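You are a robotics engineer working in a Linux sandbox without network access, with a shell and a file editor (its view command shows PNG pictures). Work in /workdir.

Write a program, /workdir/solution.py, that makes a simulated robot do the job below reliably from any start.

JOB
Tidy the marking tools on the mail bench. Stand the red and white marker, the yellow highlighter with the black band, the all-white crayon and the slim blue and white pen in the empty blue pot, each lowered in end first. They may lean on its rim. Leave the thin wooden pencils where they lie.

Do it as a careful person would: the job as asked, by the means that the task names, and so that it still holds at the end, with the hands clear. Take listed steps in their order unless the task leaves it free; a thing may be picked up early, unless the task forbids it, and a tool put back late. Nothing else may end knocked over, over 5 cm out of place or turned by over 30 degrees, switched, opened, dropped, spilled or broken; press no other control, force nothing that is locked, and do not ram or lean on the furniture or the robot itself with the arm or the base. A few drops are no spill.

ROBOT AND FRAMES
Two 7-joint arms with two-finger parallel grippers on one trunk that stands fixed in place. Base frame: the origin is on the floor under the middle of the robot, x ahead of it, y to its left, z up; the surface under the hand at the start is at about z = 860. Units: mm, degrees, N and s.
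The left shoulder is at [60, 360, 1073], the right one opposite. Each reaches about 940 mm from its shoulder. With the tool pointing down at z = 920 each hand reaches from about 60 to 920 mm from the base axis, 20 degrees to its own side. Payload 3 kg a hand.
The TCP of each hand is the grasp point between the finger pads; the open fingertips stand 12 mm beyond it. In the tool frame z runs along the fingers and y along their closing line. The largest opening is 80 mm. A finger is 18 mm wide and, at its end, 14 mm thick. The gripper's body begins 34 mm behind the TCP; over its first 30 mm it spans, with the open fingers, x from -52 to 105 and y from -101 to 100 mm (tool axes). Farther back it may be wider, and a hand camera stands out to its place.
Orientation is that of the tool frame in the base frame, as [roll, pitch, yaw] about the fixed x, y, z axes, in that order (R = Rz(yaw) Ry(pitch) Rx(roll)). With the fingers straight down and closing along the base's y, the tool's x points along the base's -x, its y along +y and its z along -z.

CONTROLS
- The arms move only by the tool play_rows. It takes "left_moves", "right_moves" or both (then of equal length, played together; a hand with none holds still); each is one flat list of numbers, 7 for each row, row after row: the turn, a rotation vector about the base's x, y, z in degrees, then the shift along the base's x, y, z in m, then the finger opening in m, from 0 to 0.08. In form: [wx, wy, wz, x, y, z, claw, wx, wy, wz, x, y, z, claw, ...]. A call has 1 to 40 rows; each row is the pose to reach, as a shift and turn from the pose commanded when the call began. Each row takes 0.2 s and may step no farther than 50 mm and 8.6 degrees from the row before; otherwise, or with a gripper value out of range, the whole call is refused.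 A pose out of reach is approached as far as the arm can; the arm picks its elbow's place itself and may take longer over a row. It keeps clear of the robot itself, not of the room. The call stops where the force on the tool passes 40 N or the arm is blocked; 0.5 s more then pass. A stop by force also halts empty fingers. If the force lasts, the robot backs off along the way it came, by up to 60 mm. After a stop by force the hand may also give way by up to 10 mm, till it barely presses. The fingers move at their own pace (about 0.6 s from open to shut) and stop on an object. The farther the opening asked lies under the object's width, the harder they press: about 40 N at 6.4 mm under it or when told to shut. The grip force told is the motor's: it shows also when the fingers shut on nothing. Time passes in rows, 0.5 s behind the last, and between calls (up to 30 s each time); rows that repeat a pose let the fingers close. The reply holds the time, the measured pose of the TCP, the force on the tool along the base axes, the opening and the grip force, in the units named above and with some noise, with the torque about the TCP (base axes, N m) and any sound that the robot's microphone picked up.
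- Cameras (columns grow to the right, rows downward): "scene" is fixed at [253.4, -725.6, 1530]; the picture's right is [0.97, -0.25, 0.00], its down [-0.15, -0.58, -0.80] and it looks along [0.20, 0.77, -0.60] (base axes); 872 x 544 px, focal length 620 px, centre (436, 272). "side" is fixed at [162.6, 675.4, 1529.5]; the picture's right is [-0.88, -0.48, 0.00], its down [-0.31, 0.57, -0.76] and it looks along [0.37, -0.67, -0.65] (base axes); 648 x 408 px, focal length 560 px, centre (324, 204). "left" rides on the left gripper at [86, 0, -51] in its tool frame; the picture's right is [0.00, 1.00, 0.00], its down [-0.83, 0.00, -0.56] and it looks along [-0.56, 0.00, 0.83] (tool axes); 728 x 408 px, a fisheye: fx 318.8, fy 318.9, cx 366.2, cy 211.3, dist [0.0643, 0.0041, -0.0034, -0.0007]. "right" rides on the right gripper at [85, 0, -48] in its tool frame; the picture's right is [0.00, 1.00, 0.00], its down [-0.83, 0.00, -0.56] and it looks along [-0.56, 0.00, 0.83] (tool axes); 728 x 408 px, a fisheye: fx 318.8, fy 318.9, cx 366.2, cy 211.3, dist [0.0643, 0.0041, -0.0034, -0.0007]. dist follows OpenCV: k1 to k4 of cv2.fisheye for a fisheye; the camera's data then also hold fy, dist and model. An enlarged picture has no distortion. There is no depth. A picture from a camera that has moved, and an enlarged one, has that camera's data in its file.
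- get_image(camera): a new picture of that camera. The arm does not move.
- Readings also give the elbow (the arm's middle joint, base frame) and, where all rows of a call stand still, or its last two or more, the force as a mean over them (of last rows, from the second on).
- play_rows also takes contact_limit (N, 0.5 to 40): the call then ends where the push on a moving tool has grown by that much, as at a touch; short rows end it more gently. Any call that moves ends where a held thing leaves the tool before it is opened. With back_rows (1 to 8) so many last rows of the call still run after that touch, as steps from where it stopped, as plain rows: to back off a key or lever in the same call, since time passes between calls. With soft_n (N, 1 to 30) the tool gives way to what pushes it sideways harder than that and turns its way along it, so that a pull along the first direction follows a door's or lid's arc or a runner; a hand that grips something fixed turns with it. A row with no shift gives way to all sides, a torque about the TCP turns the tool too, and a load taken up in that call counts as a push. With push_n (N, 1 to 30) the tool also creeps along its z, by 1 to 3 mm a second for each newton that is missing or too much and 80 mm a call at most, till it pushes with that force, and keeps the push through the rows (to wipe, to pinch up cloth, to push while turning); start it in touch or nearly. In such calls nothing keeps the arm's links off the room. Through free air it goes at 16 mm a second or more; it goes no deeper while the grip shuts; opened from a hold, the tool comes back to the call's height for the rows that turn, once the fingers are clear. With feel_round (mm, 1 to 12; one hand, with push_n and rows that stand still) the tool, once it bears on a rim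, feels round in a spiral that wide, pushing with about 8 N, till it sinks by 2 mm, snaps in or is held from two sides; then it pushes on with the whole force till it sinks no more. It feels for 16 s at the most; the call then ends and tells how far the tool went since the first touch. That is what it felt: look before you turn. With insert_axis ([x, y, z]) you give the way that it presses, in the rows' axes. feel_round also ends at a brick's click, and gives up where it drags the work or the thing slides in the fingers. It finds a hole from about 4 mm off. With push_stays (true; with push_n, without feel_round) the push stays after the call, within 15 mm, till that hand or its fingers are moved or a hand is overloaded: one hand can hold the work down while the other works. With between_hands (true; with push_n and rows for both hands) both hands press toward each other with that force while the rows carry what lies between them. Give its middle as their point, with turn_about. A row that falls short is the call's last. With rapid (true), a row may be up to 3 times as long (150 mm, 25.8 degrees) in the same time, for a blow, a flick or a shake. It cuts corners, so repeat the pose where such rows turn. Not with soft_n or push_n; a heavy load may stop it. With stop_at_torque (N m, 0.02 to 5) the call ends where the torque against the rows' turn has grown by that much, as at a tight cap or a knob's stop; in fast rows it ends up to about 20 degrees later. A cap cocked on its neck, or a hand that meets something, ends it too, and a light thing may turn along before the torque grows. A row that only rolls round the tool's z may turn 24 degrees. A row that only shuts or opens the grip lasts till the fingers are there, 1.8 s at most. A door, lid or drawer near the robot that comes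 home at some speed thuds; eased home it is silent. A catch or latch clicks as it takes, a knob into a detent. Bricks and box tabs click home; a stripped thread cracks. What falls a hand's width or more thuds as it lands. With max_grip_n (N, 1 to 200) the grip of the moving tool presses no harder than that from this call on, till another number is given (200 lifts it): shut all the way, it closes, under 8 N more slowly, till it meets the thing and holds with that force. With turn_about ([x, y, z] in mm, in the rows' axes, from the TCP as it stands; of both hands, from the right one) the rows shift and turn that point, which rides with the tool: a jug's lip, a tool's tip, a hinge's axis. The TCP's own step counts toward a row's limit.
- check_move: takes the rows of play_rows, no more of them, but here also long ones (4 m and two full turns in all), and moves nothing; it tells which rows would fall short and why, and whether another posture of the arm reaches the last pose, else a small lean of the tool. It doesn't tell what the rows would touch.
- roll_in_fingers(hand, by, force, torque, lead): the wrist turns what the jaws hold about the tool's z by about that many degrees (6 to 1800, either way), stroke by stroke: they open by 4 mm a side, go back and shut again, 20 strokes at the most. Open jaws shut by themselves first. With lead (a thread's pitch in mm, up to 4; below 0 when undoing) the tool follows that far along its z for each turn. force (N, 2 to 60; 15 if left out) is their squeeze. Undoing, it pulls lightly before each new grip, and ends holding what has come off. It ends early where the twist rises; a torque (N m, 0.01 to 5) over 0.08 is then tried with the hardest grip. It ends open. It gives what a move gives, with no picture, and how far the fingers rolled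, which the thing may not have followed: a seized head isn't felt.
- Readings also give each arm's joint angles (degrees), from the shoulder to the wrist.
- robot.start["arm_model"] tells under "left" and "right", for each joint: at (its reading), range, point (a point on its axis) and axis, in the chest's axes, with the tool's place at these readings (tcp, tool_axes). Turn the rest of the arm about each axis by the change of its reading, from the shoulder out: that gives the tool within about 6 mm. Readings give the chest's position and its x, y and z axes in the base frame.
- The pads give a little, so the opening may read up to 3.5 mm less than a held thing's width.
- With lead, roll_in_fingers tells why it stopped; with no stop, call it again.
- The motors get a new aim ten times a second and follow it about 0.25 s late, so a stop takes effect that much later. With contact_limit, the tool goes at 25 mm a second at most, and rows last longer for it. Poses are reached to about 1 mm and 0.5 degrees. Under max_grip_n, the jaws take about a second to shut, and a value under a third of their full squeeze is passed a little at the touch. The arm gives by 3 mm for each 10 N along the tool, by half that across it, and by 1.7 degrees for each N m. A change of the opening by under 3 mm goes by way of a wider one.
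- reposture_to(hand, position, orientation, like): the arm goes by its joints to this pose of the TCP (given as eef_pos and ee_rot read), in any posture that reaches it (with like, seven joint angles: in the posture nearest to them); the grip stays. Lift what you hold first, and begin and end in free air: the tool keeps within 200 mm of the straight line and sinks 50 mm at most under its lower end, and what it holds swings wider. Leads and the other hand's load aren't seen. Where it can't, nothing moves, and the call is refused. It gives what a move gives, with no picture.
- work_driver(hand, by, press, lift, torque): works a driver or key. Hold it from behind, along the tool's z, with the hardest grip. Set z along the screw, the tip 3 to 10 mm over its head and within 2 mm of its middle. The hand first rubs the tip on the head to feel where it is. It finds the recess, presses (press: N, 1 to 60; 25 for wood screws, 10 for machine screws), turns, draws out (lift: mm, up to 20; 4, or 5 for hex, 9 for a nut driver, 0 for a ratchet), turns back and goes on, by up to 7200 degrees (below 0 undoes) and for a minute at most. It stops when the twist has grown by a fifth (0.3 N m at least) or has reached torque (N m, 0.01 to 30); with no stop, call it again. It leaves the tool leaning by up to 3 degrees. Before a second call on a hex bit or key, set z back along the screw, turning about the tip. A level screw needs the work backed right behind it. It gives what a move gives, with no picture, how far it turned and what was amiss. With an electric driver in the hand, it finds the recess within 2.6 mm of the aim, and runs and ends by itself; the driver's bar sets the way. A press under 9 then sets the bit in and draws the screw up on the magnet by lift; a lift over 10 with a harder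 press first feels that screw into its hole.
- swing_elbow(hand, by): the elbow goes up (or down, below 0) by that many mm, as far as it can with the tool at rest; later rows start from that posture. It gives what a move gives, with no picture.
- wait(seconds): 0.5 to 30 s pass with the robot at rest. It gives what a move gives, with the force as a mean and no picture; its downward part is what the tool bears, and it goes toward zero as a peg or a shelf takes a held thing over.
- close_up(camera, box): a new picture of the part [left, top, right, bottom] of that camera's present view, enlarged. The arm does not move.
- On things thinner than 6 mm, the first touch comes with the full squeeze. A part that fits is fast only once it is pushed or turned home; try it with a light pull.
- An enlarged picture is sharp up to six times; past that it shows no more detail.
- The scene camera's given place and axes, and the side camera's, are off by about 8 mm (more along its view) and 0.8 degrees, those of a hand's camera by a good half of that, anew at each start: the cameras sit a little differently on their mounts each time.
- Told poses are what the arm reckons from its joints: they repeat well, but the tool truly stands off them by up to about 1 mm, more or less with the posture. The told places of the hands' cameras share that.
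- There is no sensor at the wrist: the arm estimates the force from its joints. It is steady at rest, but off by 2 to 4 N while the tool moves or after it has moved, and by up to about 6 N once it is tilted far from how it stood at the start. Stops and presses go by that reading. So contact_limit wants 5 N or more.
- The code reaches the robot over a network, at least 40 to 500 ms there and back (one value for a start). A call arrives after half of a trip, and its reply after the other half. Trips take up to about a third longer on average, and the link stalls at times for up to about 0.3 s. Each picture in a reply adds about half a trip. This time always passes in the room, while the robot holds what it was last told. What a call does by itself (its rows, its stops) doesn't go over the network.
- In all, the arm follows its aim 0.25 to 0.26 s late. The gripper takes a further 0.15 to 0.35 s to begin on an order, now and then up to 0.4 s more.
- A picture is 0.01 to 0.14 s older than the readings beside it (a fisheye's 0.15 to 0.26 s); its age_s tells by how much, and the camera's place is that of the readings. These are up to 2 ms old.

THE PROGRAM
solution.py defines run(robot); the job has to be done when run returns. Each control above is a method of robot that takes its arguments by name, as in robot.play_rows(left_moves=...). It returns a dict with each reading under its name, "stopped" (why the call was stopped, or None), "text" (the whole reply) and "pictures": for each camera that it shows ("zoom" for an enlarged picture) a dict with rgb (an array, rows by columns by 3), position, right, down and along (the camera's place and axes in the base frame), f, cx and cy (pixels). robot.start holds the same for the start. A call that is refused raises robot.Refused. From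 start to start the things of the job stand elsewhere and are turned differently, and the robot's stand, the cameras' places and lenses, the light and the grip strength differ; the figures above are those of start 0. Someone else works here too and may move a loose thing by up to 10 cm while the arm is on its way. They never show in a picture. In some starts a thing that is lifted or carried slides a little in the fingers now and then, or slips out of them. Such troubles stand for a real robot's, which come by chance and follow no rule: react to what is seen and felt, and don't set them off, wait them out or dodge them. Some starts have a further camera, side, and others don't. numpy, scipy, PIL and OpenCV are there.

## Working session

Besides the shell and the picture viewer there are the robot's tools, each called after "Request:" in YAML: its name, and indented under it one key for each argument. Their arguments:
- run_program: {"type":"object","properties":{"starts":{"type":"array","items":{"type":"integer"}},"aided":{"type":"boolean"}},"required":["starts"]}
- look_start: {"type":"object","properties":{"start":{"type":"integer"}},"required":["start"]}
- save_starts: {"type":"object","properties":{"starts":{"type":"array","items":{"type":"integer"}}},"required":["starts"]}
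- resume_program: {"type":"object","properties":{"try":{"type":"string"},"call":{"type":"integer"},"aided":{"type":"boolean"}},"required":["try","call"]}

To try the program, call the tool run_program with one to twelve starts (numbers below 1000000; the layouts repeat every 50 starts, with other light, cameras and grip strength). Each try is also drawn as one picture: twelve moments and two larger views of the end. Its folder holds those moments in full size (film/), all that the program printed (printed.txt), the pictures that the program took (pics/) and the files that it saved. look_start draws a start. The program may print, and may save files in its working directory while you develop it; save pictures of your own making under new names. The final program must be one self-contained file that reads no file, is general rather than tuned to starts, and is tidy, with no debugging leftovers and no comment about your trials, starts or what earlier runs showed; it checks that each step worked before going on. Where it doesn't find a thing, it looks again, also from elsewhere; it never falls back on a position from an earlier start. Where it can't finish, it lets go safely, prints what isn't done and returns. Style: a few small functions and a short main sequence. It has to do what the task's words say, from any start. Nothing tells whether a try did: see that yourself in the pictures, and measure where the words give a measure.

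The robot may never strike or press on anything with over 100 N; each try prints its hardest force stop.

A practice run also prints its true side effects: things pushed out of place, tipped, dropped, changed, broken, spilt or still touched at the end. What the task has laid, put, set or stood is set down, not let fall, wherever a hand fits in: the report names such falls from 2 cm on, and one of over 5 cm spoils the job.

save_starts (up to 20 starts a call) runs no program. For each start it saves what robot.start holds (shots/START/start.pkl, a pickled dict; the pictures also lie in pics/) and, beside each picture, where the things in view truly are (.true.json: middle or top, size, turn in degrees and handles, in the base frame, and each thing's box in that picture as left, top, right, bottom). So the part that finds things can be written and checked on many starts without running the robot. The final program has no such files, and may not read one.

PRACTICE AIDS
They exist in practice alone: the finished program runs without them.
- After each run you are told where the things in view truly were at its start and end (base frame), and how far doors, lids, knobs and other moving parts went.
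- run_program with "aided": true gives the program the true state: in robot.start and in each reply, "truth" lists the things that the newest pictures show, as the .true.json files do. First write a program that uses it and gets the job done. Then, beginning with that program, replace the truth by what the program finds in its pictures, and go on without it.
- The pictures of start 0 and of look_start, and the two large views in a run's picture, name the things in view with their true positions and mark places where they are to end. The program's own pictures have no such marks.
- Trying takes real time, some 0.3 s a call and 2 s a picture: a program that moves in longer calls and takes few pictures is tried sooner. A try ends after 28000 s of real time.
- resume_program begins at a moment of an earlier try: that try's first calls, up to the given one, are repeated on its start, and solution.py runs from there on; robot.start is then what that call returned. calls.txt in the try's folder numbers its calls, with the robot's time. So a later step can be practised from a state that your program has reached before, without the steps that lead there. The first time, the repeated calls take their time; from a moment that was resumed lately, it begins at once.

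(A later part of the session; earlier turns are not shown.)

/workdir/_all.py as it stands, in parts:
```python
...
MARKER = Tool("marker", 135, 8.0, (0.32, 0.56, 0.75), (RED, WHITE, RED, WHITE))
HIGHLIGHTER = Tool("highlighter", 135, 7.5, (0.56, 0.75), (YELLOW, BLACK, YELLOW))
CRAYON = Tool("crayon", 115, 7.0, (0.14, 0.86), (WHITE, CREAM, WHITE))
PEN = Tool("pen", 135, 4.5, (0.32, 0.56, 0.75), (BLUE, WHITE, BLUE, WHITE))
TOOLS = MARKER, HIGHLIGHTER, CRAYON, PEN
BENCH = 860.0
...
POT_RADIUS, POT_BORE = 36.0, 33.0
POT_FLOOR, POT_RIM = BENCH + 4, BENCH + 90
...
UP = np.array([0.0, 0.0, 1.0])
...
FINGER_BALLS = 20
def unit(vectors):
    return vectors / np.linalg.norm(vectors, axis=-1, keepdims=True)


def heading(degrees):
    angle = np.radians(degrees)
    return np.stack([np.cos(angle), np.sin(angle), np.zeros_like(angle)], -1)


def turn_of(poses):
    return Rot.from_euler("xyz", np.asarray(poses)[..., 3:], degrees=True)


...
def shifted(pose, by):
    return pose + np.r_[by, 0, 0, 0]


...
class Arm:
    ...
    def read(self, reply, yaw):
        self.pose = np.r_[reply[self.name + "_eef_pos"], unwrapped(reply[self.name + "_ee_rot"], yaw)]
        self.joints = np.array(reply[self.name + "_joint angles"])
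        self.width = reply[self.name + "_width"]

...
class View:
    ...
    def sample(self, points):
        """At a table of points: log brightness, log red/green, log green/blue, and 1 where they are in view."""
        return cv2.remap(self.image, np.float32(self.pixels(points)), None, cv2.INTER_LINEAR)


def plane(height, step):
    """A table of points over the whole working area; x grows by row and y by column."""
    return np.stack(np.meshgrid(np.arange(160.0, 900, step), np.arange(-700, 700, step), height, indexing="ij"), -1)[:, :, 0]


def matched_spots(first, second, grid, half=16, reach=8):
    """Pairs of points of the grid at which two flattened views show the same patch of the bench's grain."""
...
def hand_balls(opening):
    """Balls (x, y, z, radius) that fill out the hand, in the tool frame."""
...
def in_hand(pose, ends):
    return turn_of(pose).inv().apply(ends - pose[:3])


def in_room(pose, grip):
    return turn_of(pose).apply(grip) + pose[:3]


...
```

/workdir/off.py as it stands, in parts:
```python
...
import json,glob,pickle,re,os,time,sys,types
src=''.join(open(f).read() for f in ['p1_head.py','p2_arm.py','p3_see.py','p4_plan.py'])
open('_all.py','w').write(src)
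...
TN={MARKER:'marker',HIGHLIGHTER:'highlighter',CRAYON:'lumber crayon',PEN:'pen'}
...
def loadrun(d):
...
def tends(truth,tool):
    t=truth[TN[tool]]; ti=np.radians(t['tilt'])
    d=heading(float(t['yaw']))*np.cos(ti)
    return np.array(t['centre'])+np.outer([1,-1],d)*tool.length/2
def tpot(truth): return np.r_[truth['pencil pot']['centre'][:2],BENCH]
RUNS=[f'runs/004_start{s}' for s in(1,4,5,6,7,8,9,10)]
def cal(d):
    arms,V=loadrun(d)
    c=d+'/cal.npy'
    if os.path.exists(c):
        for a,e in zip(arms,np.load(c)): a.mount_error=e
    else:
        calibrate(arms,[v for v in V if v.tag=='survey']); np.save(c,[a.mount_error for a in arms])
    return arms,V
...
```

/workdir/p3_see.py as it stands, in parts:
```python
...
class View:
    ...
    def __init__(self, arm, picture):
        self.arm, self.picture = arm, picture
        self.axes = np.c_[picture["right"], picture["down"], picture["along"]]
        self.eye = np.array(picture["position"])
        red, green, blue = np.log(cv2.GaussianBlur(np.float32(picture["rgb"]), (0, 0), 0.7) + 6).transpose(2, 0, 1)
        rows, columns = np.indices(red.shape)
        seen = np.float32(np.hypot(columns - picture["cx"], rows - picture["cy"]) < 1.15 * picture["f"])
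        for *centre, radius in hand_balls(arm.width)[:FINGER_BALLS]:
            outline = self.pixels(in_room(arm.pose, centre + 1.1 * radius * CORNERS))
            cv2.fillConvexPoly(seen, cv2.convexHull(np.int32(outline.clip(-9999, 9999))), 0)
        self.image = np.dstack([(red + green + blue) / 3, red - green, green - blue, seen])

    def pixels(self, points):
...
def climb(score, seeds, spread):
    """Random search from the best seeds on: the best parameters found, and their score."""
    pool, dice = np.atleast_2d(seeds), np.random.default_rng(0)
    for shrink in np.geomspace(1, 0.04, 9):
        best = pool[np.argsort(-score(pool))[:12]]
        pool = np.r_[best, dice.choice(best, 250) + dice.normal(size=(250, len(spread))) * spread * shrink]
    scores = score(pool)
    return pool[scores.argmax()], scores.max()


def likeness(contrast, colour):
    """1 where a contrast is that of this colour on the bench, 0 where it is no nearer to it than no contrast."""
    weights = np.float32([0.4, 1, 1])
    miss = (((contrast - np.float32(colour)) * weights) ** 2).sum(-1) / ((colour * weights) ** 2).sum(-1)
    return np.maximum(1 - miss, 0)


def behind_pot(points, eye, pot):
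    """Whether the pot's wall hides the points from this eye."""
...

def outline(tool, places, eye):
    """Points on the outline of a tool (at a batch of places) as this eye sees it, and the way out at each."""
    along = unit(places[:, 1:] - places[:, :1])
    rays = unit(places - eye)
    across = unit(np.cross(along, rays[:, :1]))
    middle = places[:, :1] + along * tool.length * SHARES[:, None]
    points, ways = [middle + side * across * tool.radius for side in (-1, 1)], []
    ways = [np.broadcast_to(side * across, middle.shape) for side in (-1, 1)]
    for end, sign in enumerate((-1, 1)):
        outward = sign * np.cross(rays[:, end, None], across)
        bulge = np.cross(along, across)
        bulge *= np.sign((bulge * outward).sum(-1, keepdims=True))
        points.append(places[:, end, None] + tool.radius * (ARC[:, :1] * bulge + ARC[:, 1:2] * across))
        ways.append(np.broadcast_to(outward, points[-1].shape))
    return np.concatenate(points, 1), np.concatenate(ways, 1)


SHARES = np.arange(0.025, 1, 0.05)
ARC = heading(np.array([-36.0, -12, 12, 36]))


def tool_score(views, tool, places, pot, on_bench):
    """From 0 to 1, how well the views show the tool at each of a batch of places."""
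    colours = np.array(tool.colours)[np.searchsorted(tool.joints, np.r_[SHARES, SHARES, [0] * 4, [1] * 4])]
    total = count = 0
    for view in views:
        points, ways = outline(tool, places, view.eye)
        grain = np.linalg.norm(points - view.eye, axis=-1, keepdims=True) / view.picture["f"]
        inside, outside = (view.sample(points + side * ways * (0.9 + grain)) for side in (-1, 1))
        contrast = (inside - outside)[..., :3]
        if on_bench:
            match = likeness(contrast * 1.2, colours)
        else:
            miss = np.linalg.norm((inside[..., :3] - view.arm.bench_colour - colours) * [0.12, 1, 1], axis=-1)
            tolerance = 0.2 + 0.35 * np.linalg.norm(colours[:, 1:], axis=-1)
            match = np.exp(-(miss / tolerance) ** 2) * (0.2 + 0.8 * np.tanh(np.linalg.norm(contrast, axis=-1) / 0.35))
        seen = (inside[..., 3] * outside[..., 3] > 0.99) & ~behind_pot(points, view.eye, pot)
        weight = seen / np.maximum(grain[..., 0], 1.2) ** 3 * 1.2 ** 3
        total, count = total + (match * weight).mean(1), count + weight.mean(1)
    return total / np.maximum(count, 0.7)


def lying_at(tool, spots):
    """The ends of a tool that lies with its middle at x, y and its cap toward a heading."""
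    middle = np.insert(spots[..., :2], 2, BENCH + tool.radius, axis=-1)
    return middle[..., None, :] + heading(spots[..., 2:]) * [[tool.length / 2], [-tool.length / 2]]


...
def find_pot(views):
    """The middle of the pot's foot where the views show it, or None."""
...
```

View /tmp/m.png

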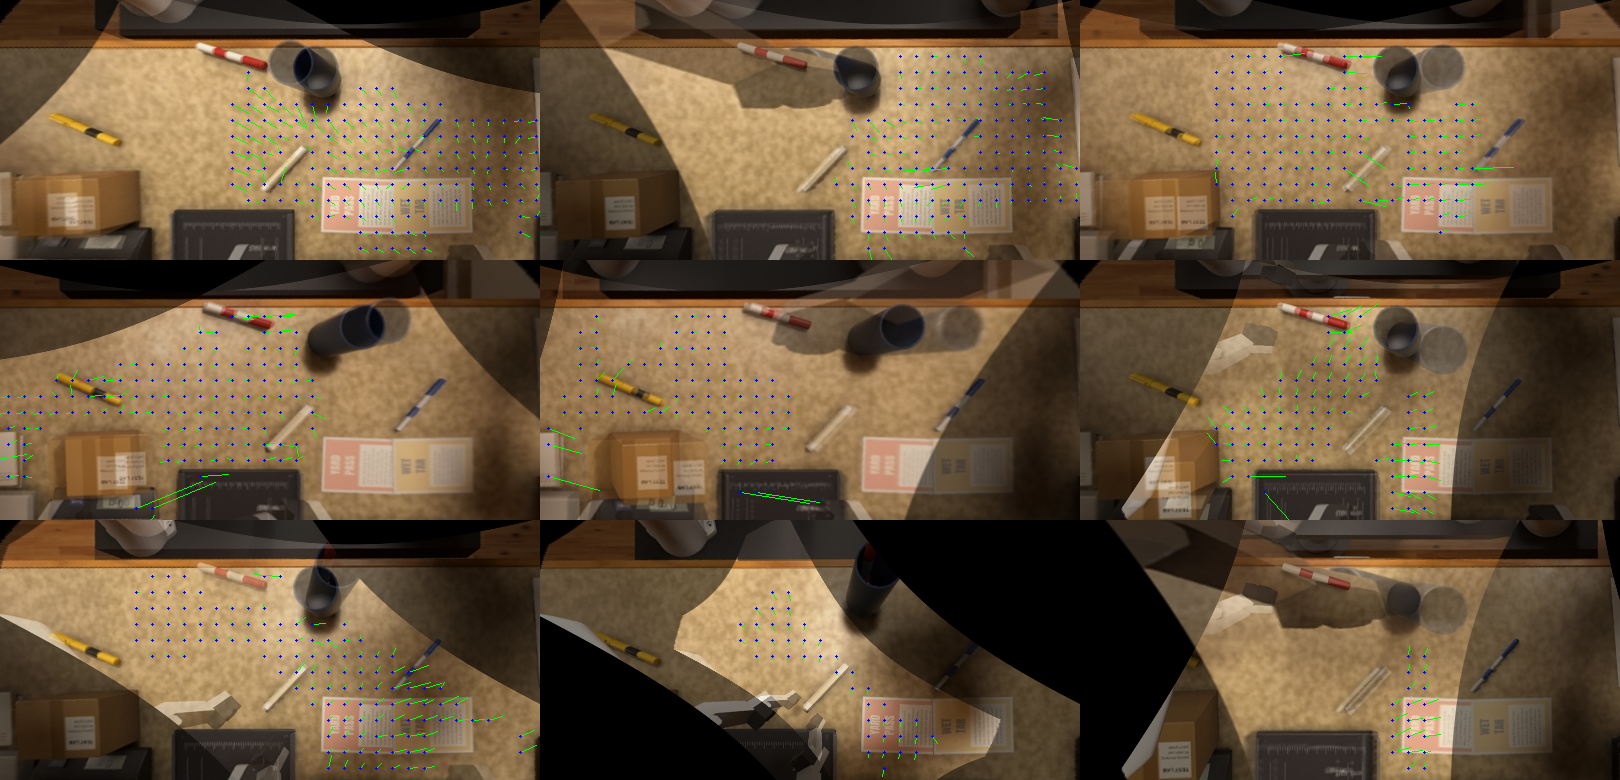

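```bash
cd /workdir && cat > t7.py <<'EOF'
from off import *
def getm(views):
    grid, grains = plane(BENCH, 2), []
    for view in views:
        flat = view.sample(grid)
        grain = cv2.GaussianBlur(flat[..., 0], (0, 0), 1) - cv2.GaussianBlur(flat[..., 0], (0, 0), 4)
        sharp = (flat[..., 3] > 0.99) & (np.linalg.norm(grid - view.eye, axis=-1) < 650)
        grains.append(np.where(sharp, np.tanh(grain / 0.06), np.nan))
    M=[(i,j,matched_spots(grains[i],grains[j],grid)) for i,j in combinations(range(len(views)),2)]
    return [m for m in M if len(m[2])]
for d in [RUNS[i] for i in (0,1,2,4)]:
    arms,V=loadrun(d)
    views=V[:6]+[v for v in V if v.tag.split()[0] in('high','low')][:8]
    M=getm(views)
    def place(i,P,x):
        v=views[i]; k=arms.index(v.arm); e=x[:12].reshape(2,6)[k]; q=x[12:22].reshape(2,5)[k]; w=x[23:].reshape(-1,6)[i]
        l=unit((P-v.eye)@v.axes); th=np.arccos(l[:,2:]); u=unit(l[:,:2])*th
        u=u*(1+q[0]/100+q[1]/100*th**2+q[4]/100*np.array([0,1]))+q[2:4]/100; th=np.linalg.norm(u,axis=1,keepdims=True)
        l=np.c_[u/th*np.sin(th),np.cos(th)]
        rays=Rot.from_rotvec(e[3:]+w[3:],degrees=True).apply(l)@v.axes.T; eye=v.eye+v.axes@(e[:3]+w[:3])
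        return eye+rays*(BENCH+x[22]-eye[2])/rays[:,2:]
    n=23+6*len(views)
    prior=np.r_[np.tile([.1,.1,.1,1,1,1],2),np.ones(10)*.5,.5,np.tile([2,2,2,10,10,10],len(views))]
    for name,idx in [('ext',range(12)),('ext+z',[*range(12),22]),('ext+f',[*range(12),12,17]),('ext+lens',range(22)),('ext+views',[*range(12),*range(23,n)]),('all',range(n))]:
        idx=list(idx)
        def f(y):
            x=np.zeros(n); x[idx]=y
            return np.r_[np.concatenate([place(i,m[:,0],x)-place(j,m[:,1],x) for i,j,m in M])[:,:2].ravel(),x*prior]
        y=np.zeros(len(idx))
        for s in 2,.5: y=least_squares(f,y,loss='cauchy',f_scale=s,max_nfev=12).x
        r=abs(f(y)[:-n]); print(d[-7:],'%-10s'%name,np.percentile(r,[50,80]),y[:22 if name in('ext+lens',) else 23 if name=='all' else 12 if name=='ext+views' else 14].round(1))
        if name=='ext+views': print('    view err rms',y[12:].reshape(-1,6).std(0))
EOF
python3 t7.py; for s in 1 4 5 7; do cut -c150- runs/004_start$s/pics/000_left.json; echo; done
```

```text
_start1 ext        [0.48 1.02] [ 1.6  6.3  1.4  0.   0.6  0.4 -0.2 -1.1 -0.3  0.1 -0.1  0.3]
_start1 ext+z      [0.46 0.99] [ 1.8  6.   0.3 -0.1  0.6  0.4 -0.1 -0.8 -1.6  0.1 -0.1  0.3  1.2]
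_start1 ext+f      [0.48 1.02] [ 1.6  6.2  1.6  0.   0.6  0.4 -0.2 -1.3  1.2  0.1 -0.1  0.3  0.   0.3]
_start1 ext+lens   [0.44 0.95] [ 1.5  6.8  1.1 -0.   0.3  0.4  0.4 -0.6 -4.   0.  -0.1  0.3 -0.3  0.4  0.4 -0.2  0.1 -1.1  0.9 -0.2 -0.2  0.2]
_start1 ext+views  [0.22 0.63] [ 2.9  4.8  1.9  0.   0.5  0.4  0.8 -0.5 -0.1  0.2  0.   0.2]
    view err rms [0.28 0.13 0.44 0.09 0.13 0.11]
_start1 all        [0.22 0.62] [ 2.3  5.   1.6  0.   0.3  0.4  0.4 -1.  -1.7  0.1  0.2  0.2 -0.2  0.1  0.3 -0.1  0.  -0.6  0.3 -0.3  0.   0.1 -0.3]
_start4 ext        [0.53 1.14] [ 1.1  0.5 -5.  -0.6  0.1  0.1  3.6  2.5 -3.4  0.5 -0.3 -0. ]
_start4 ext+z      [0.51 1.12] [ 1.2 -0.1 -6.3 -0.7  0.1  0.1  3.7  2.4 -4.6  0.4 -0.3 -0.1  1.1]
_start4 ext+f      [0.5  1.12] [ 0.7  0.3 -3.9 -0.6  0.1  0.1  3.4  2.5 -4.9  0.5 -0.3 -0.   0.2 -0.3]
_start4 ext+lens   [0.47 1.09] [ 0.7  0.2 -3.9 -0.5  0.   0.1  3.5  1.4 -4.9  0.8 -0.2 -0.1  0.2  0.1  0.2  0.2  0.  -0.3  0.1 -0.2  0.8 -0.1]
_start4 ext+views  [0.21 0.6 ] [ 0.4  0.4 -3.8 -0.5  0.1 -0.   4.2  2.  -2.7  0.4 -0.4 -0.1]
    view err rms [0.88 0.71 0.66 0.15 0.11 0.09]
_start4 all        [0.21 0.6 ] [ 0.3  0.4 -4.1 -0.5  0.1 -0.   5.8  1.9 -3.8  0.4 -0.1 -0.1 -0.4  0.1  0.   0.  -0.1 -0.7  0.4 -0.3  0.1  0.  -0.1]
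_start5 ext        [0.5  1.19] [ 4.4 -3.9  5.1  0.1  0.4  0.4 -1.9  3.5 -0.7 -0.2 -0.1 -0. ]
_start5 ext+z      [0.5  1.17] [ 4.4 -4.   4.3  0.1  0.4  0.4 -1.8  3.1 -1.3 -0.2 -0.1 -0.   0.6]
_start5 ext+f      [0.5  1.15] [ 4.2 -3.9  6.   0.1  0.4  0.4 -1.9  3.8 -2.  -0.1 -0.1 -0.   0.2 -0.3]
_start5 ext+lens   [0.49 1.11] [ 4.1 -4.2  6.3  0.1  0.   0.4 -1.8  3.1 -1.9  0.2 -0.2 -0.   0.2  0.1  0.7 -0.  -0.  -0.2 -0.1  0.1  0.7 -0.1]
_start5 ext+views  [0.21 0.64] [ 3.  -2.1  6.   0.1  0.3  0.3 -3.7  2.7  0.5  0.  -0.1 -0.1]
    view err rms [1.07 1.18 0.49 0.06 0.19 0.11]
_start5 all        [0.21 0.64] [ 4.  -2.9  2.7 -0.   0.1  0.3 -3.1  3.6 -3.3 -0.1 -0.1  0.1 -0.3  0.2  0.3 -0.3 -0.1 -0.3 -0.   0.1 -0.3 -0.1  3. ]
_start7 ext        [0.56 1.15] [-3.  -0.7 -8.2  0.2  0.1  0.5 -1.   4.9  2.1  0.1  0.4  0.2]
_start7 ext+z      [0.54 1.15] [-3.1 -0.9 -9.1  0.2  0.1  0.4 -1.1  5.   1.3  0.   0.4  0.2  0.8]
_start7 ext+f      [0.51 1.15] [-3.  -0.5 -9.6  0.3  0.1  0.5 -1.4  4.9  1.2  0.1  0.5  0.2 -0.3 -0.2]
_start7 ext+lens   [0.49 1.12] [-3.1 -0.8 -9.5  0.5  0.1  0.5 -1.9  6.6  8.2  0.5  0.4  0.2 -0.2 -0.   0.1  0.5 -0.1  1.4 -0.9  0.1  0.4  0.1]
_start7 ext+views  [0.23 0.67] [-2.6 -1.3 -7.9  0.3  0.   0.4  0.8  4.   2.1 -0.   0.7  0.2]
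    view err rms [0.42 0.41 0.3  0.1  0.21 0.04]
_start7 all        [0.23 0.66] [-3.5 -2.3 -8.3  0.3 -0.2  0.4  2.4  3.7 -0.2 -0.   0.5  0.2 -0.3  0.2  0.2  0.  -0.  -1.   0.3 -0.1 -0.  -0.   0.3]
8.8, "cx": 366.2, "cy": 211.3, "fy": 318.9, "dist": [0.0643, 0.0041, -0.0034, -0.0007], "model": "fisheye", "age_s": 0.19}

, "cx": 366.2, "cy": 211.3, "fy": 318.9, "dist": [0.0643, 0.0041, -0.0034, -0.0007], "model": "fisheye", "age_s": 0.205}

 "cx": 366.2, "cy": 211.3, "fy": 318.9, "dist": [0.0643, 0.0041, -0.0034, -0.0007], "model": "fisheye", "age_s": 0.192}

8.8, "cx": 366.2, "cy": 211.3, "fy": 318.9, "dist": [0.0643, 0.0041, -0.0034, -0.0007], "model": "fisheye", "age_s": 0.197}
```

```bash
cd /workdir && python3 - <<'EOF'
s=open('p3_see.py').read()
old=s[s.index("        for *centre, radius in hand_balls"):s.index("        self.image =")]
new='''        for *centre, radius in hand_balls(arm.width)[:FINGER_BALLS]:
            circle = in_room(arm.pose, centre) + (radius + 3) * heading(np.arange(0.0, 360, 45)) @ self.axes.T
            cv2.fillConvexPoly(seen, np.int32(self.pixels(circle)), 0)
'''
s=s.replace(old,new)
old=s[s.index("        if on_bench:"):s.index("        seen = (inside")]
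new='''        miss = np.linalg.norm((inside[..., :3] - view.arm.bench_colour - colours) * [0.12, 1, 1], axis=-1)
        tolerance = 0.2 + 0.35 * np.linalg.norm(colours[:, 1:], axis=-1)
        match = np.exp(-(miss / tolerance) ** 2) * (0.2 + 0.8 * np.tanh(np.linalg.norm(contrast, axis=-1) / 0.35))
        if on_bench:
            match = (match + 2 * likeness(contrast * 1.2, colours)) / 3
'''
s=s.replace(old,new)
s+='''

def find_held(views, tool, pose, grip, pot):
    """The ends of a held tool in the hand's frame; since it was at `grip` it may have slid and turned in the fingers."""
    def slid(changes):
        turns = Rot.from_euler("y", changes[:, 3:], degrees=True).as_matrix()
        return grip @ turns + changes[:, None, :3]

    def score(changes):
        places = slid(changes) @ turn_of(pose).as_matrix().T + pose[:3]
        return tool_score(views, tool, places, pot, False) - np.abs(changes) @ [0.002, 0.01, 0.002, 0.001]

    seeds = list(product(range(-12, 13, 4), [0], range(-12, 13, 4), range(-30, 31, 2)))
    best, merit = climb(score, seeds, [3, 2, 3, 2])
    return slid(best[None])[0], merit, best


def standing_at(tool, pot, leans, cap_down):
    """The ends of a tool whose foot and whose crossing of the rim's level lie so far off the pot's middle."""
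    foot = np.insert(leans[:, :2] + pot[:2], 2, POT_FLOOR + 1, axis=1)
    mouth = np.insert(leans[:, 2:] + pot[:2], 2, POT_RIM, axis=1)
    return np.stack([foot, foot + unit(mouth - foot) * tool.length], 1)[:, ::1 if cap_down else -1]


def find_standing(views, tool, pot, cap_down, others):
    """The ends of the tool where the views show it standing in the pot, or None."""
    def score(leans):
        places = standing_at(tool, pot, leans, cap_down)
        line = places[:, :1] + SHARES[:, None] * (places[:, 1:] - places[:, :1])
        overlap = sum(np.maximum(tool.radius - 3 - gap_to_tool(line, *other).min(1), 0) for other in others.items())
        overlap += np.maximum(np.linalg.norm(leans.reshape(-1, 2, 2), axis=-1) - reach - 2, 0).sum(1)
        return tool_score(views, tool, places, pot, False) - 0.03 * overlap

    reach = POT_BORE - tool.radius
    spots = [spot for spot in product(np.arange(-27.5, 28, 5.5), repeat=2) if np.hypot(*spot) < reach + 1]
    best, merit = climb(score, [foot + mouth for foot, mouth in product(spots[::2], spots)], [8, 8, 3, 3])
    return standing_at(tool, pot, best[None], cap_down)[0], merit


def gap_to_tool(points, tool, ends):
    along = unit(ends[1] - ends[0])
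    nearest = ends[0] + np.clip((points - ends[0]) @ along, 4, tool.length - 4)[..., None] * along
    return np.linalg.norm(points - nearest, axis=-1) - tool.radius
'''
open('p3_see.py','w').write(s)
s=open('off.py').read()
s+='''
def draw(v,items,pot=None,size=None):
    im=v.picture['rgb'].copy()
    for tool,e in items:
        P,_=outline(tool,e[None],v.eye)
        for p in v.pixels(P[0]): cv2.circle(im,tuple(int(x) for x in p.clip(-9999,9999).round()),2,{MARKER:(255,0,255),HIGHLIGHTER:(0,255,255),CRAYON:(0,255,0),PEN:(255,128,0)}[tool],-1)
    if pot is not None:
        for p in v.pixels(pot+UP*90+36*heading(np.arange(0.,360,10))): cv2.circle(im,tuple(int(x) for x in p.clip(-9999,9999).round()),2,(255,255,255),-1)
    if size:
        k=size/max(im.shape); im=cv2.resize(im,None,fx=k,fy=k,interpolation=cv2.INTER_AREA); o=np.zeros((size,size,3),np.uint8); o[:im.shape[0],:im.shape[1]]=im[:size,:size]; im=o
    return im
def sheet(ims,cols,f='/tmp/m.png'):
    ims=list(ims)+[np.zeros_like(ims[0])]*(-len(ims)%cols)
    cv2.imwrite(f,np.vstack([np.hstack(ims[k:k+cols]) for k in range(0,len(ims),cols)])[...,::-1])
'''
open('off.py','w').write(s)
EOF
cat > t8.py <<'EOF'
from off import *
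ims=[]
for d in RUNS:
    arms,V=cal(d); capdown={}; print(d)
    for i,v in enumerate(V):
        tool=[t for t in TOOLS if v.tag.endswith(t.name)]
        if not tool: continue
        tool=tool[0]
        if v.tag.startswith('held'):
            lo=V[i-1]; grip=in_hand(shifted(lo.pose,-UP*45),tends(lo.truth,tool)); capdown[tool]=np.linalg.norm(grip[0])>np.linalg.norm(grip[1])
            o='  held %-11s'%tool.name
            for vs in [V[i:i+2],V[i:i+1]]:
                g,s,b=find_held(vs,tool,v.pose,grip,tpot(v.truth)); o+=' | %s %.2f err %s'%(b.round(1),s,(in_room(v.pose,g).mean(0)-v.truth[TN[tool]]['centre']).round())
            print(o)
        if v.tag.startswith('top') and V[i-1].tag.startswith('top'):
            vs=V[i-1:i+1]; pot,_=find_pot(vs); st={}; o='     stand'; t=time.process_time()
            for tl in capdown:
                e,s=find_standing(vs,tl,pot,capdown[tl],st); st[tl]=e; o+=' | %s %.2f %.0f'%(tl.name[:3],s,np.linalg.norm(e.mean(0)-pot-v.truth[TN[tl]]['centre']+tpot(v.truth)))
            print(o,round(time.process_time()-t,1))
    ims+=[draw(v,st.items(),pot,420) for v in vs]
sheet(ims,4)
EOF
python3 t8.py 2>&1
```

```text
runs/004_start1
  held marker      | [-0.7 -0.   0.3  0.3] 0.74 err [-0. -2.  2.] | [-3.3 -0.   2.5  1.9] 0.73 err [-1. -6.  3.]
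     stand | mar 0.48 1 0.1
  held crayon      | [-1.5  0.4  0.5 -0.9] 0.55 err [0. 1. 3.] | [ 8.6 -0.5 -4.2 -6.2] 0.50 err [  9. -11.  -2.]
     stand | mar 0.46 4 | cra 0.53 13 0.3
  held pen         | [ 1.3 -0.2  1.6  1.7] 0.80 err [ 0. -2.  0.] | [-1.4 -0.4  3.2  0.4] 0.79 err [ 0. -4.  1.]
     stand | mar 0.48 1 | cra 0.60 3 | pen 0.51 7 0.5
runs/004_start4
  held marker      | [-1.7 -2.3  0.2 -1.1] 0.65 err [-1.  1.  2.] | [-0.  -2.5  0.1 -0.1] 0.69 err [-1.  1.  1.]
     stand | mar 0.48 3 0.1
  held highlighter | [-7.5  1.9  7.8 -2.9] 0.57 err [-1.  9.  2.] | [ 5.   1.5 -1.5 16.2] 0.60 err [-0.  9.  4.]
     stand | mar 0.44 3 | hig 0.34 3 0.3
  held crayon      | [ 1.  -1.2 -0.2  0.4] 0.60 err [-1.  0.  1.] | [  1.    0.1 -11.9  -9.8] 0.63 err [ 9. 14.  8.]
     stand | mar 0.43 2 | hig 0.48 2 | cra 0.74 6 0.4
  held pen         | [-3.3 -1.6  0.2 -1.7] 0.70 err [-2.  1.  2.] | [ 0.1 -1.5  0.   0.1] 0.70 err [-1.  1.  0.]
     stand | mar 0.46 2 | hig 0.42 2 | cra 0.74 5 | pen 0.58 1 0.7
runs/004_start5
  held marker      | [ 1.9  1.9 -0.9 -1.8] 0.60 err [-3. -3. -1.] | [ 0.8  3.3 -2.5  1.8] 0.64 err [-4.  0.  1.]
     stand | mar 0.47 1 0.1
  held highlighter | [ 1.6  0.7  0.3 -4.3] 0.61 err [-1. -4. -1.] | [-2.2  4.   6.8 -1.4] 0.69 err [-2.  6. -2.]
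     stand | mar 0.42 1 | hig 0.42 1 0.3
  held crayon      | [-10.   -1.7  -1.2   1.1] 0.43 err [-1. -1.  8.] | [ 0.   0.4 -5.1 -2.1] 0.54 err [6. 9. 3.]
     stand | mar 0.53 1 | hig 0.49 1 | cra 0.78 2 0.5
  held pen         | [-3.1 -1.3  1.4 -1.8] 0.70 err [-1. -0. -0.] | [ 0.1 -1.2  2.3 -0.2] 0.65 err [-1. -0. -3.]
     stand | mar 0.54 1 | hig 0.45 2 | cra 0.77 2 | pen 0.42 119 0.6
runs/004_start6
  held marker      | [ 3.5  1.5 -4.6  0.7] 0.62 err [ 1. -6. -0.] | [ 2.3  2.3 -0.1  3.8] 0.60 err [-1.  0. -2.]
     stand | mar 0.41 2 0.1
  held highlighter | [-1.8 -0.2  2.8  0.2] 0.68 err [0. 3. 1.] | [ 4.6 -0.1  0.3  3.4] 0.65 err [-0.  1. -3.]
     stand | mar 0.36 1 | hig 0.45 2 0.3
  held crayon      | [-2.3 -1.1  1.3  4.1] 0.55 err [-1. -2.  1.] | [-2.6 -0.9  2.   4.1] 0.53 err [-1. -3.  0.]
     stand | mar 0.41 7 | hig 0.42 3 | cra 0.66 3 0.4
  held pen         | [ 0.6 -0.1 -0.8 -0.8] 0.75 err [-1.  1.  0.] | [ 1.7 -0.2  2.   1.9] 0.78 err [ 1. -2. -2.]
     stand | mar 0.43 3 | hig 0.40 3 | cra 0.68 16 | pen 0.48 3 0.6
runs/004_start7
  held marker      | [-0.6 -1.3  1.8  0.8] 0.66 err [-2. -1. -0.] | [-0.2 -1.6  0.5  1.7] 0.69 err [-2. -0.  0.]
     stand | mar 0.51 2 0.1
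  held crayon      | [-0.  -2.  -0.7  1.9] 0.45 err [-1. -0.  0.] | [  1.5  -1.1  -3.5 -12.3] 0.48 err [ 7. 12. -0.]
     stand | mar 0.53 2 | cra 0.60 16 0.3
  held pen         | [-0.9 -2.2  0.5 -0.4] 0.71 err [-2.  1.  1.] | [-0.2 -2.3  0.1  0.9] 0.67 err [-2.  0.  1.]
     stand | mar 0.48 2 | cra 0.57 21 | pen 0.49 3 0.5
runs/004_start8
  held marker      | [ 0.1 -0.3  1.6 -0.5] 0.54 err [-1. -1. -1.] | [4.3 0.4 1.1 2.4] 0.47 err [ 0.  0. -3.]
     stand | mar 0.44 1 0.1
  held highlighter | [-1.9  1.2  1.2 -2. ] 0.61 err [-1.  0.  2.] | [ 0.8  1.5 -1.1  0.1] 0.66 err [-0. -1.  2.]
     stand | mar 0.34 5 | hig 0.53 2 0.3
  held crayon      | [-0.  -0.7 -0.3  0.2] 0.48 err [-1.  3.  1.] | [  4.1   1.4 -11.2  -0.4] 0.51 err [ 4. 14.  5.]
     stand | mar 0.42 2 | hig 0.37 4 | cra 0.58 3 0.4
  held pen         | [ 0.6 -0.7 -1.7  4.9] 0.75 err [-1.  2.  1.] | [ 1.  -0.5  0.   5.4] 0.71 err [-1.  0. -1.]
     stand | mar 0.40 4 | hig 0.43 2 | cra 0.50 1 | pen 0.39 7 0.6
runs/004_start9
  held marker      | [-0.8  0.6  0.3 -0.2] 0.67 err [-1. -0.  0.] | [-3.3  0.7  1.8  0.2] 0.61 err [-3.  1.  2.]
     stand | mar 0.46 2 0.1
  held highlighter | [-3.6  0.   2.6  1.7] 0.62 err [-1. -6.  0.] | [ 3.   0.8 -0.7  3. ] 0.72 err [ 0.  0. -1.]
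     stand | mar 0.47 0 | hig 0.46 1 0.3
  held crayon      | [-2.6 -1.7  0.7  1.4] 0.49 err [-3. -3.  2.] | [-0.4 -2.   6.6  2.3] 0.54 err [-4. -6. -3.]
     stand | mar 0.47 1 | hig 0.42 2 | cra 0.56 8 0.4
  held pen         | [-0.  -0.4 -1.5 -0.2] 0.64 err [-1. -0.  1.] | [ 0.1 -0.2  1.3  0.5] 0.78 err [ 1. -2. -0.]
     stand | mar 0.37 1 | hig 0.42 4 | cra 0.31 11 | pen 0.43 2 0.6
runs/004_start10
  held highlighter | [-1.4  0.5  1.1  0. ] 0.66 err [-0.  1.  1.] | [0.6 0.4 1.8 0.4] 0.68 err [-0.  1. -1.]
     stand | hig 0.50 5 0.1
  held crayon      | [-1.7 -0.9 -0.1  0.8] 0.47 err [-1. -1.  1.] | [  4.1  -0.5  -4.1 -10.1] 0.40 err [ 2. 14. -1.]
     stand | hig 0.50 0 | cra 0.51 9 0.3
  held pen         | [ 0.7 -1.2 -0.8  0.9] 0.68 err [-1.  0.  1.] | [-2.1 -1.2  0.8  0.1] 0.68 err [ 1. -1.  2.]
     stand | hig 0.50 1 | cra 0.53 15 | pen 0.42 4 0.5
```

View /tmp/m.png

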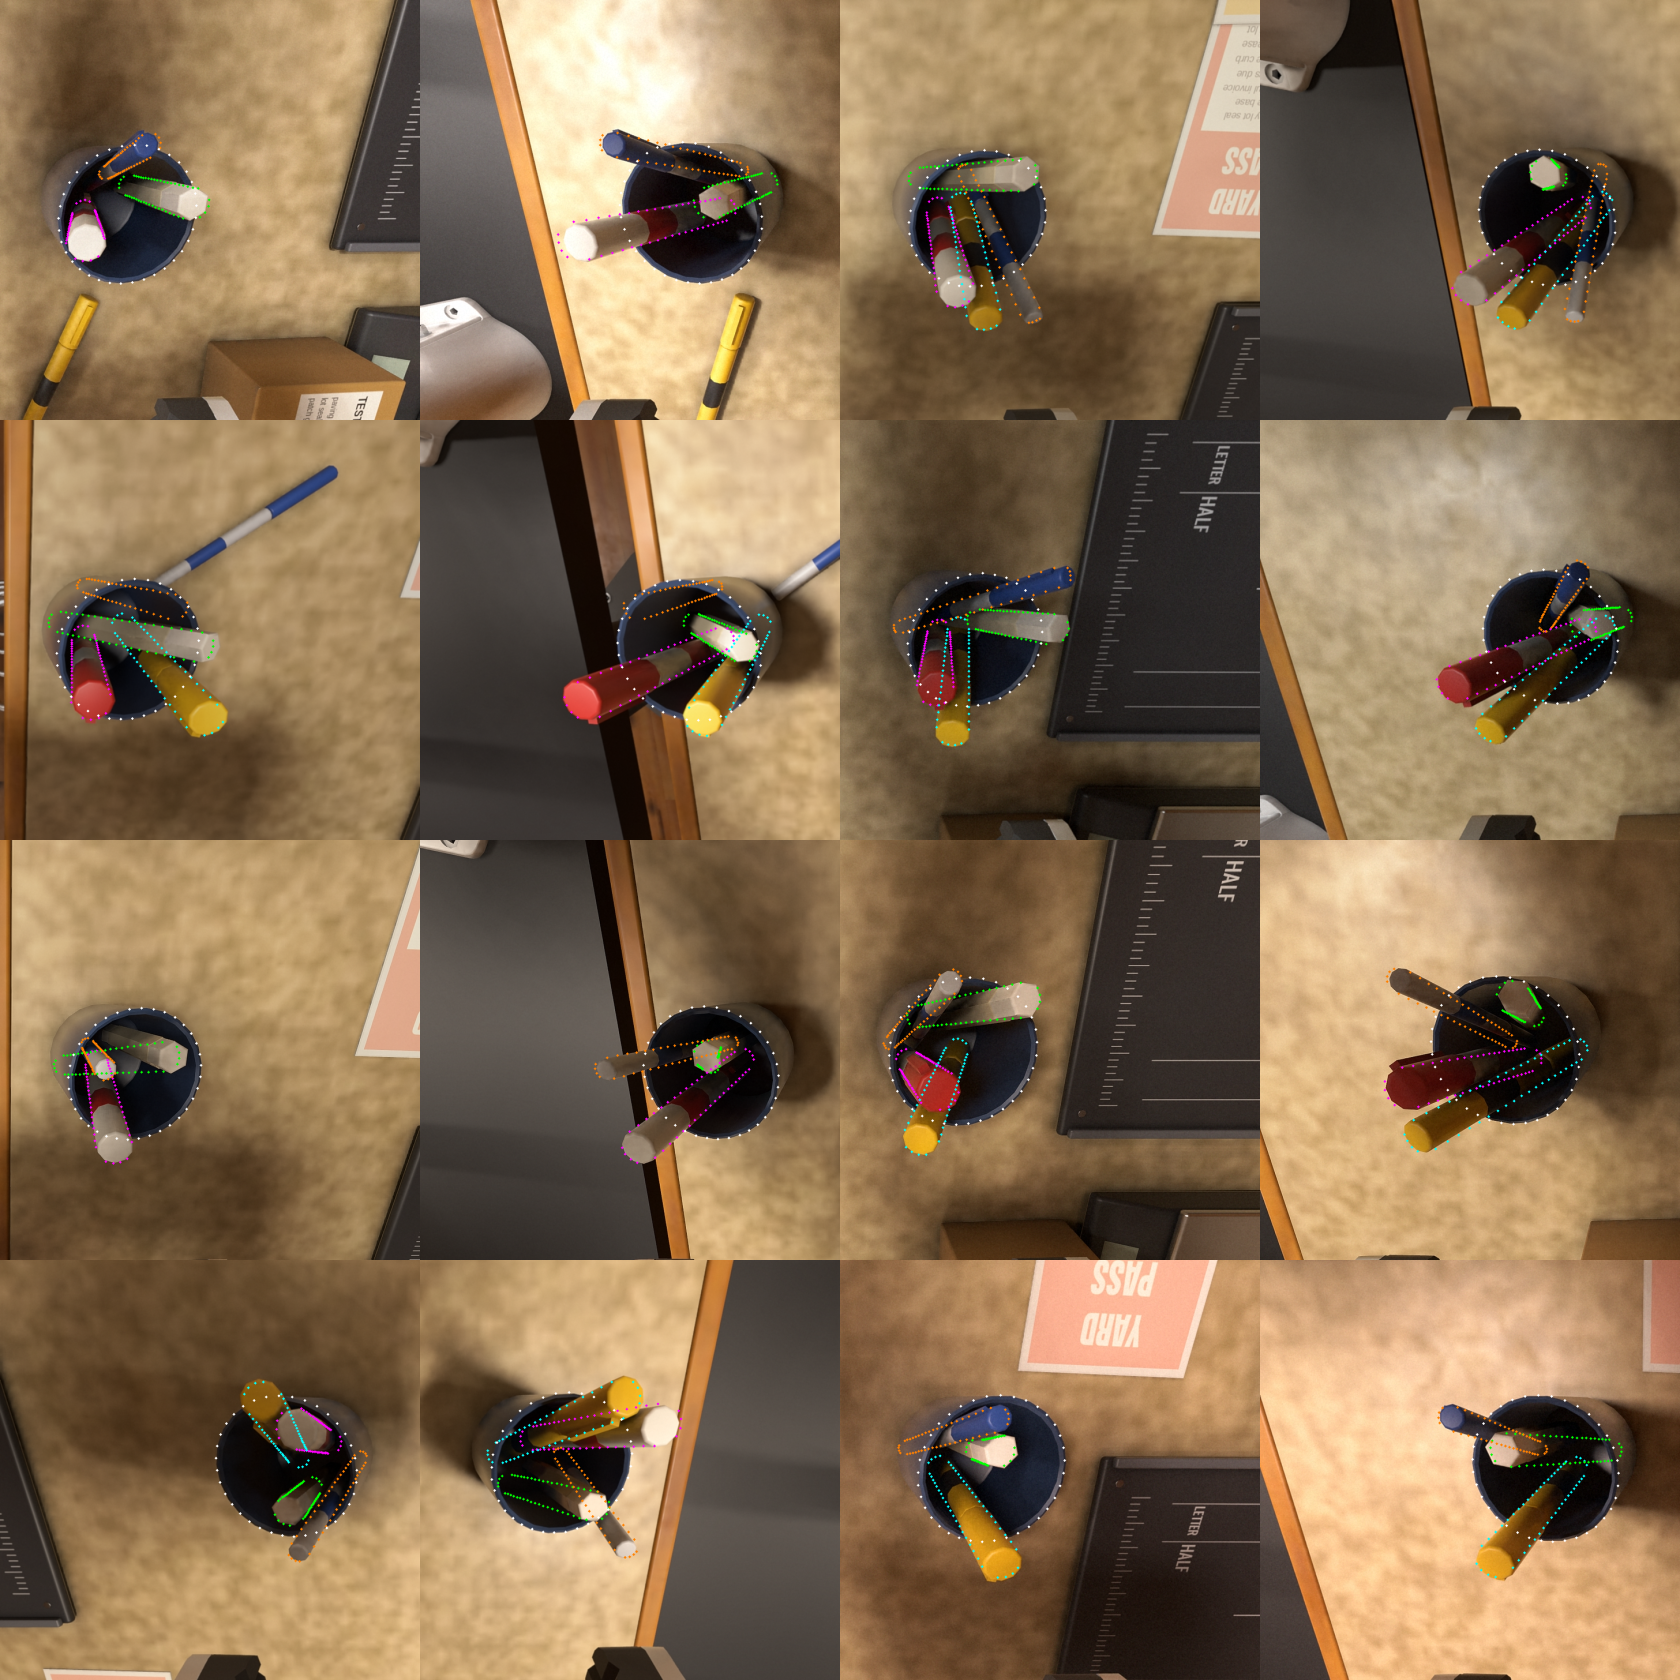

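```bash
cd /workdir && python3 - <<'EOF'
s=open('p3_see.py').read()
old=s[s.index("def outline("):s.index("def lying_at(")]
new='''def outline(tool, places, eye):
    """The edges that this eye sees of a tool, for a batch of places: points on them, the way across each,
    its weight, and the colours before and beyond it."""
    along = unit(places[:, 1:] - places[:, :1])
    across = unit(np.cross(along, places[:, :1] - eye))
    facing = np.cross(along, across)
    colours = np.array([*tool.colours, (0, 0, 0)])
    middle = places[:, :1] + along * tool.length * SHARES[:, None]
    spread = np.linalg.norm(np.cross(along, unit(middle - eye)), axis=-1, keepdims=True)
    edges = [(middle + side * across * tool.radius, side * across, spread, colours[np.searchsorted(tool.joints, SHARES)], 0)
             for side in (-1, 1)]
    for band, share in enumerate((0, *tool.joints, 1), -1):
        middle, sign = places[:, :1] + along * tool.length * share, 1 if share else -1
        way = sign * np.cross(unit(middle - eye), across)
        bulge = facing if 0 < share < 1 else facing * np.sign((facing * way).sum(-1, keepdims=True))
        arc = tool.radius * (ARC[:, :1] * bulge + ARC[:, 1:2] * across)
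        edges.append((middle + arc, way, 1, *colours[[band, band + 1]][::sign]))
    return [np.concatenate(parts, 1) for parts in zip(*(np.broadcast_arrays(*edge) for edge in edges))]


SHARES = np.arange(0.025, 1, 0.05)
ARC = heading(np.linspace(-45, 45, 6))


def both_sides(view, points, ways):
    """The colour just before each edge point, by how much it differs from that beyond, and how far to trust it."""
    grain = np.linalg.norm(points - view.eye, axis=-1, keepdims=True) / view.picture["f"]
    steps = ways * (grain + np.resize([0.4, 1.3, 2.2], points.shape[-2])[:, None])
    before, beyond = view.sample(points - steps), view.sample(points + steps)
    trust = (before[..., 3] * beyond[..., 3] > 0.99) * np.minimum(1.2 / grain[..., 0], 1) ** 3
    return before[..., :3] - view.arm.bench_colour, (before - beyond)[..., :3], trust


def tool_score(views, tool, places, pot, on_bench):
    """From 0 to 1, how well the views show the tool at each of a batch of places."""
    total = count = 0
    for view in views:
        points, ways, weight, own, other = outline(tool, places, view.eye)
        own, other = own[0], other[0]
        colour, contrast, trust = both_sides(view, points, ways)
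        miss = np.linalg.norm((colour - own) * [0.12, 1, 1], axis=-1) / (0.2 + 0.35 * np.hypot(*own.T[1:]))
        plain = np.exp(-miss ** 2) * (0.2 + 0.8 * np.tanh(np.linalg.norm(contrast, axis=-1) / 0.35))
        match = np.where(on_bench | other.any(-1), (plain + 2 * likeness(1.2 * contrast, own - other)) / 3, plain)
        weight = weight[..., 0] * trust * ~behind_pot(points, view.eye, pot)
        total, count = total + ((match - CHANCE) * weight).mean(1), count + trust.mean(1)
    return total / np.maximum(count, 0.7)


CHANCE = 0.25


'''
s=s.replace(old,new)
s=s.replace('np.log(cv2.GaussianBlur(np.float32(picture["rgb"]), (0, 0), 0.7) + 6).transpose(2, 0, 1)','np.log(smooth + 6).transpose(2, 0, 1)')
s=s.replace('        red, green, blue =','        smooth = cv2.GaussianBlur(np.float32(picture["rgb"]), (0, 0), 0.3 + picture["f"] / 750)\n        red, green, blue =')
s=s.replace('''    for shrink in np.geomspace(1, 0.04, 9):
        best = pool[np.argsort(-score(pool))[:12]]
        pool = np.r_[best, dice.choice(best, 250) + dice.normal(size=(250, len(spread))) * spread * shrink]''','''    for shrink in np.geomspace(1, 0.06, 12):
        best = pool[np.argsort(-score(pool))[:int(5 + 50 * shrink)]]
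        pool = np.r_[best, dice.choice(best, 400) + dice.normal(size=(400, len(spread))) * spread * shrink]''')
open('p3_see.py','w').write(s)
s=open('off.py').read()
s=s.replace("P,_=outline","P,*_=outline")
open('off.py','w').write(s)
EOF
cat > t8.py <<'EOF'
from off import *
ims=[];H=[]
for d in RUNS:
    arms,V=cal(d); capdown={}; o1=d[-7:]+' held';o2='   stand'
    for i,v in enumerate(V):
        tool=[t for t in TOOLS if v.tag.endswith(t.name)]
        if not tool: continue
        tool=tool[0]
        if v.tag.startswith('held'):
            lo=V[i-1]; grip=in_hand(shifted(lo.pose,-UP*45),tends(lo.truth,tool)); capdown[tool]=np.linalg.norm(grip[0])>np.linalg.norm(grip[1])
            g,s,b=find_held(V[i:i+2],tool,v.pose,grip,tpot(v.truth)); e=np.linalg.norm(g-grip,axis=1)[::1 if capdown[tool] else -1]; o1+=' | %s %.2f tip %.0f top %.0f a%.0f'%(tool.name[:3],s,*e,b[3])
            if e[0]>5: H+=[draw(w,[(tool,in_room(v.pose,g))],None,420) for w in V[i:i+2]]
        if v.tag.startswith('top') and V[i-1].tag.startswith('top'):
            vs=V[i-1:i+1]; pot,_=find_pot(vs); st={}; o2+=' |'
            for tl in capdown:
                e,s=find_standing(vs,tl,pot,capdown[tl],st); st[tl]=e; o2+=' %s%.2f/%.0f'%(tl.name[:1],s,np.linalg.norm(e.mean(0)-pot-v.truth[TN[tl]]['centre']+tpot(v.truth)))
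            o2+=''.join(' (%s%.2f)'%(tl.name[0],max(find_standing(vs,tl,pot,c,st)[1] for c in(0,1))) for tl in TOOLS[len(capdown):][:1] if tl not in capdown)
    print(o1);print(o2)
    ims+=[draw(v,st.items(),pot,420) for v in vs]
sheet(ims,4,'/tmp/n.png'); sheet(H,4)
EOF
time python3 t8.py 2>&1
```

```text
_start1 held | mar 0.49 tip 1 top 2 a-1 | cra 0.25 tip 1 top 1 a-0 | pen 0.53 tip 4 top 3 a1
   stand | m0.17/0 (h-0.07) | m0.16/1 c0.09/14 | m0.14/0 c0.12/5 p0.15/1
_start4 held | mar 0.36 tip 2 top 2 a-0 | hig 0.33 tip 4 top 4 a-0 | cra 0.26 tip 2 top 2 a-0 | pen 0.42 tip 2 top 2 a-0
   stand | m0.23/1 (h-0.07) | m0.06/2 h0.06/1 (c0.02) | m0.20/1 h0.23/1 c0.13/7 (p0.07) | m0.23/1 h0.20/2 c0.15/7 p0.27/0
_start5 held | mar 0.39 tip 2 top 3 a-0 | hig 0.36 tip 1 top 4 a-1 | cra 0.18 tip 10 top 11 a-0 | pen 0.42 tip 2 top 3 a-1
   stand | m0.12/1 (h-0.07) | m0.06/3 h0.04/4 (c-0.02) | m0.21/2 h0.11/1 c0.22/2 (p0.08) | m0.21/1 h0.07/1 c0.23/2 p0.08/127
_start6 held | mar 0.39 tip 2 top 2 a0 | hig 0.38 tip 6 top 3 a1 | cra 0.25 tip 11 top 2 a6 | pen 0.47 tip 1 top 2 a0
   stand | m0.10/0 (h-0.07) | m0.07/2 h0.14/2 (c-0.04) | m0.16/1 h0.18/2 c0.13/2 (p0.05) | m0.18/1 h0.16/2 c0.15/1 p0.14/1
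_start7 held | mar 0.41 tip 3 top 2 a0 | cra 0.15 tip 3 top 3 a1 | pen 0.42 tip 2 top 2 a0
   stand | m0.21/1 (h-0.07) | m0.25/1 c0.14/2 | m0.21/1 c0.13/2 p0.11/3
_start8 held | mar 0.33 tip 3 top 1 a-2 | hig 0.36 tip 2 top 2 a0 | cra 0.20 tip 5 top 2 a2 | pen 0.47 tip 9 top 2 a5
   stand | m0.12/1 (h-0.07) | m0.07/2 h0.12/2 (c-0.04) | m0.11/1 h0.10/2 c0.10/1 (p0.04) | m0.09/0 h0.12/1 c0.08/6 p0.13/1
_start9 held | mar 0.43 tip 1 top 1 a-1 | hig 0.35 tip 3 top 1 a1 | cra 0.19 tip 3 top 3 a-0 | pen 0.39 tip 1 top 1 a0
   stand | m0.12/1 (h-0.07) | m0.20/1 h0.19/1 (c-0.03) | m0.20/1 h0.15/2 c0.10/9 (p0.05) | m0.03/13 h0.09/2 c0.02/9 p0.04/9
start10 held | hig 0.35 tip 5 top 2 a1 | cra 0.19 tip 6 top 1 a3 | pen 0.42 tip 2 top 2 a1
   stand | h0.05/0 | h0.17/1 c0.09/6 | h0.17/1 c0.08/5 p0.08/27
real	1m5.946s
user	1m5.962s
sys	0m0.783s
```

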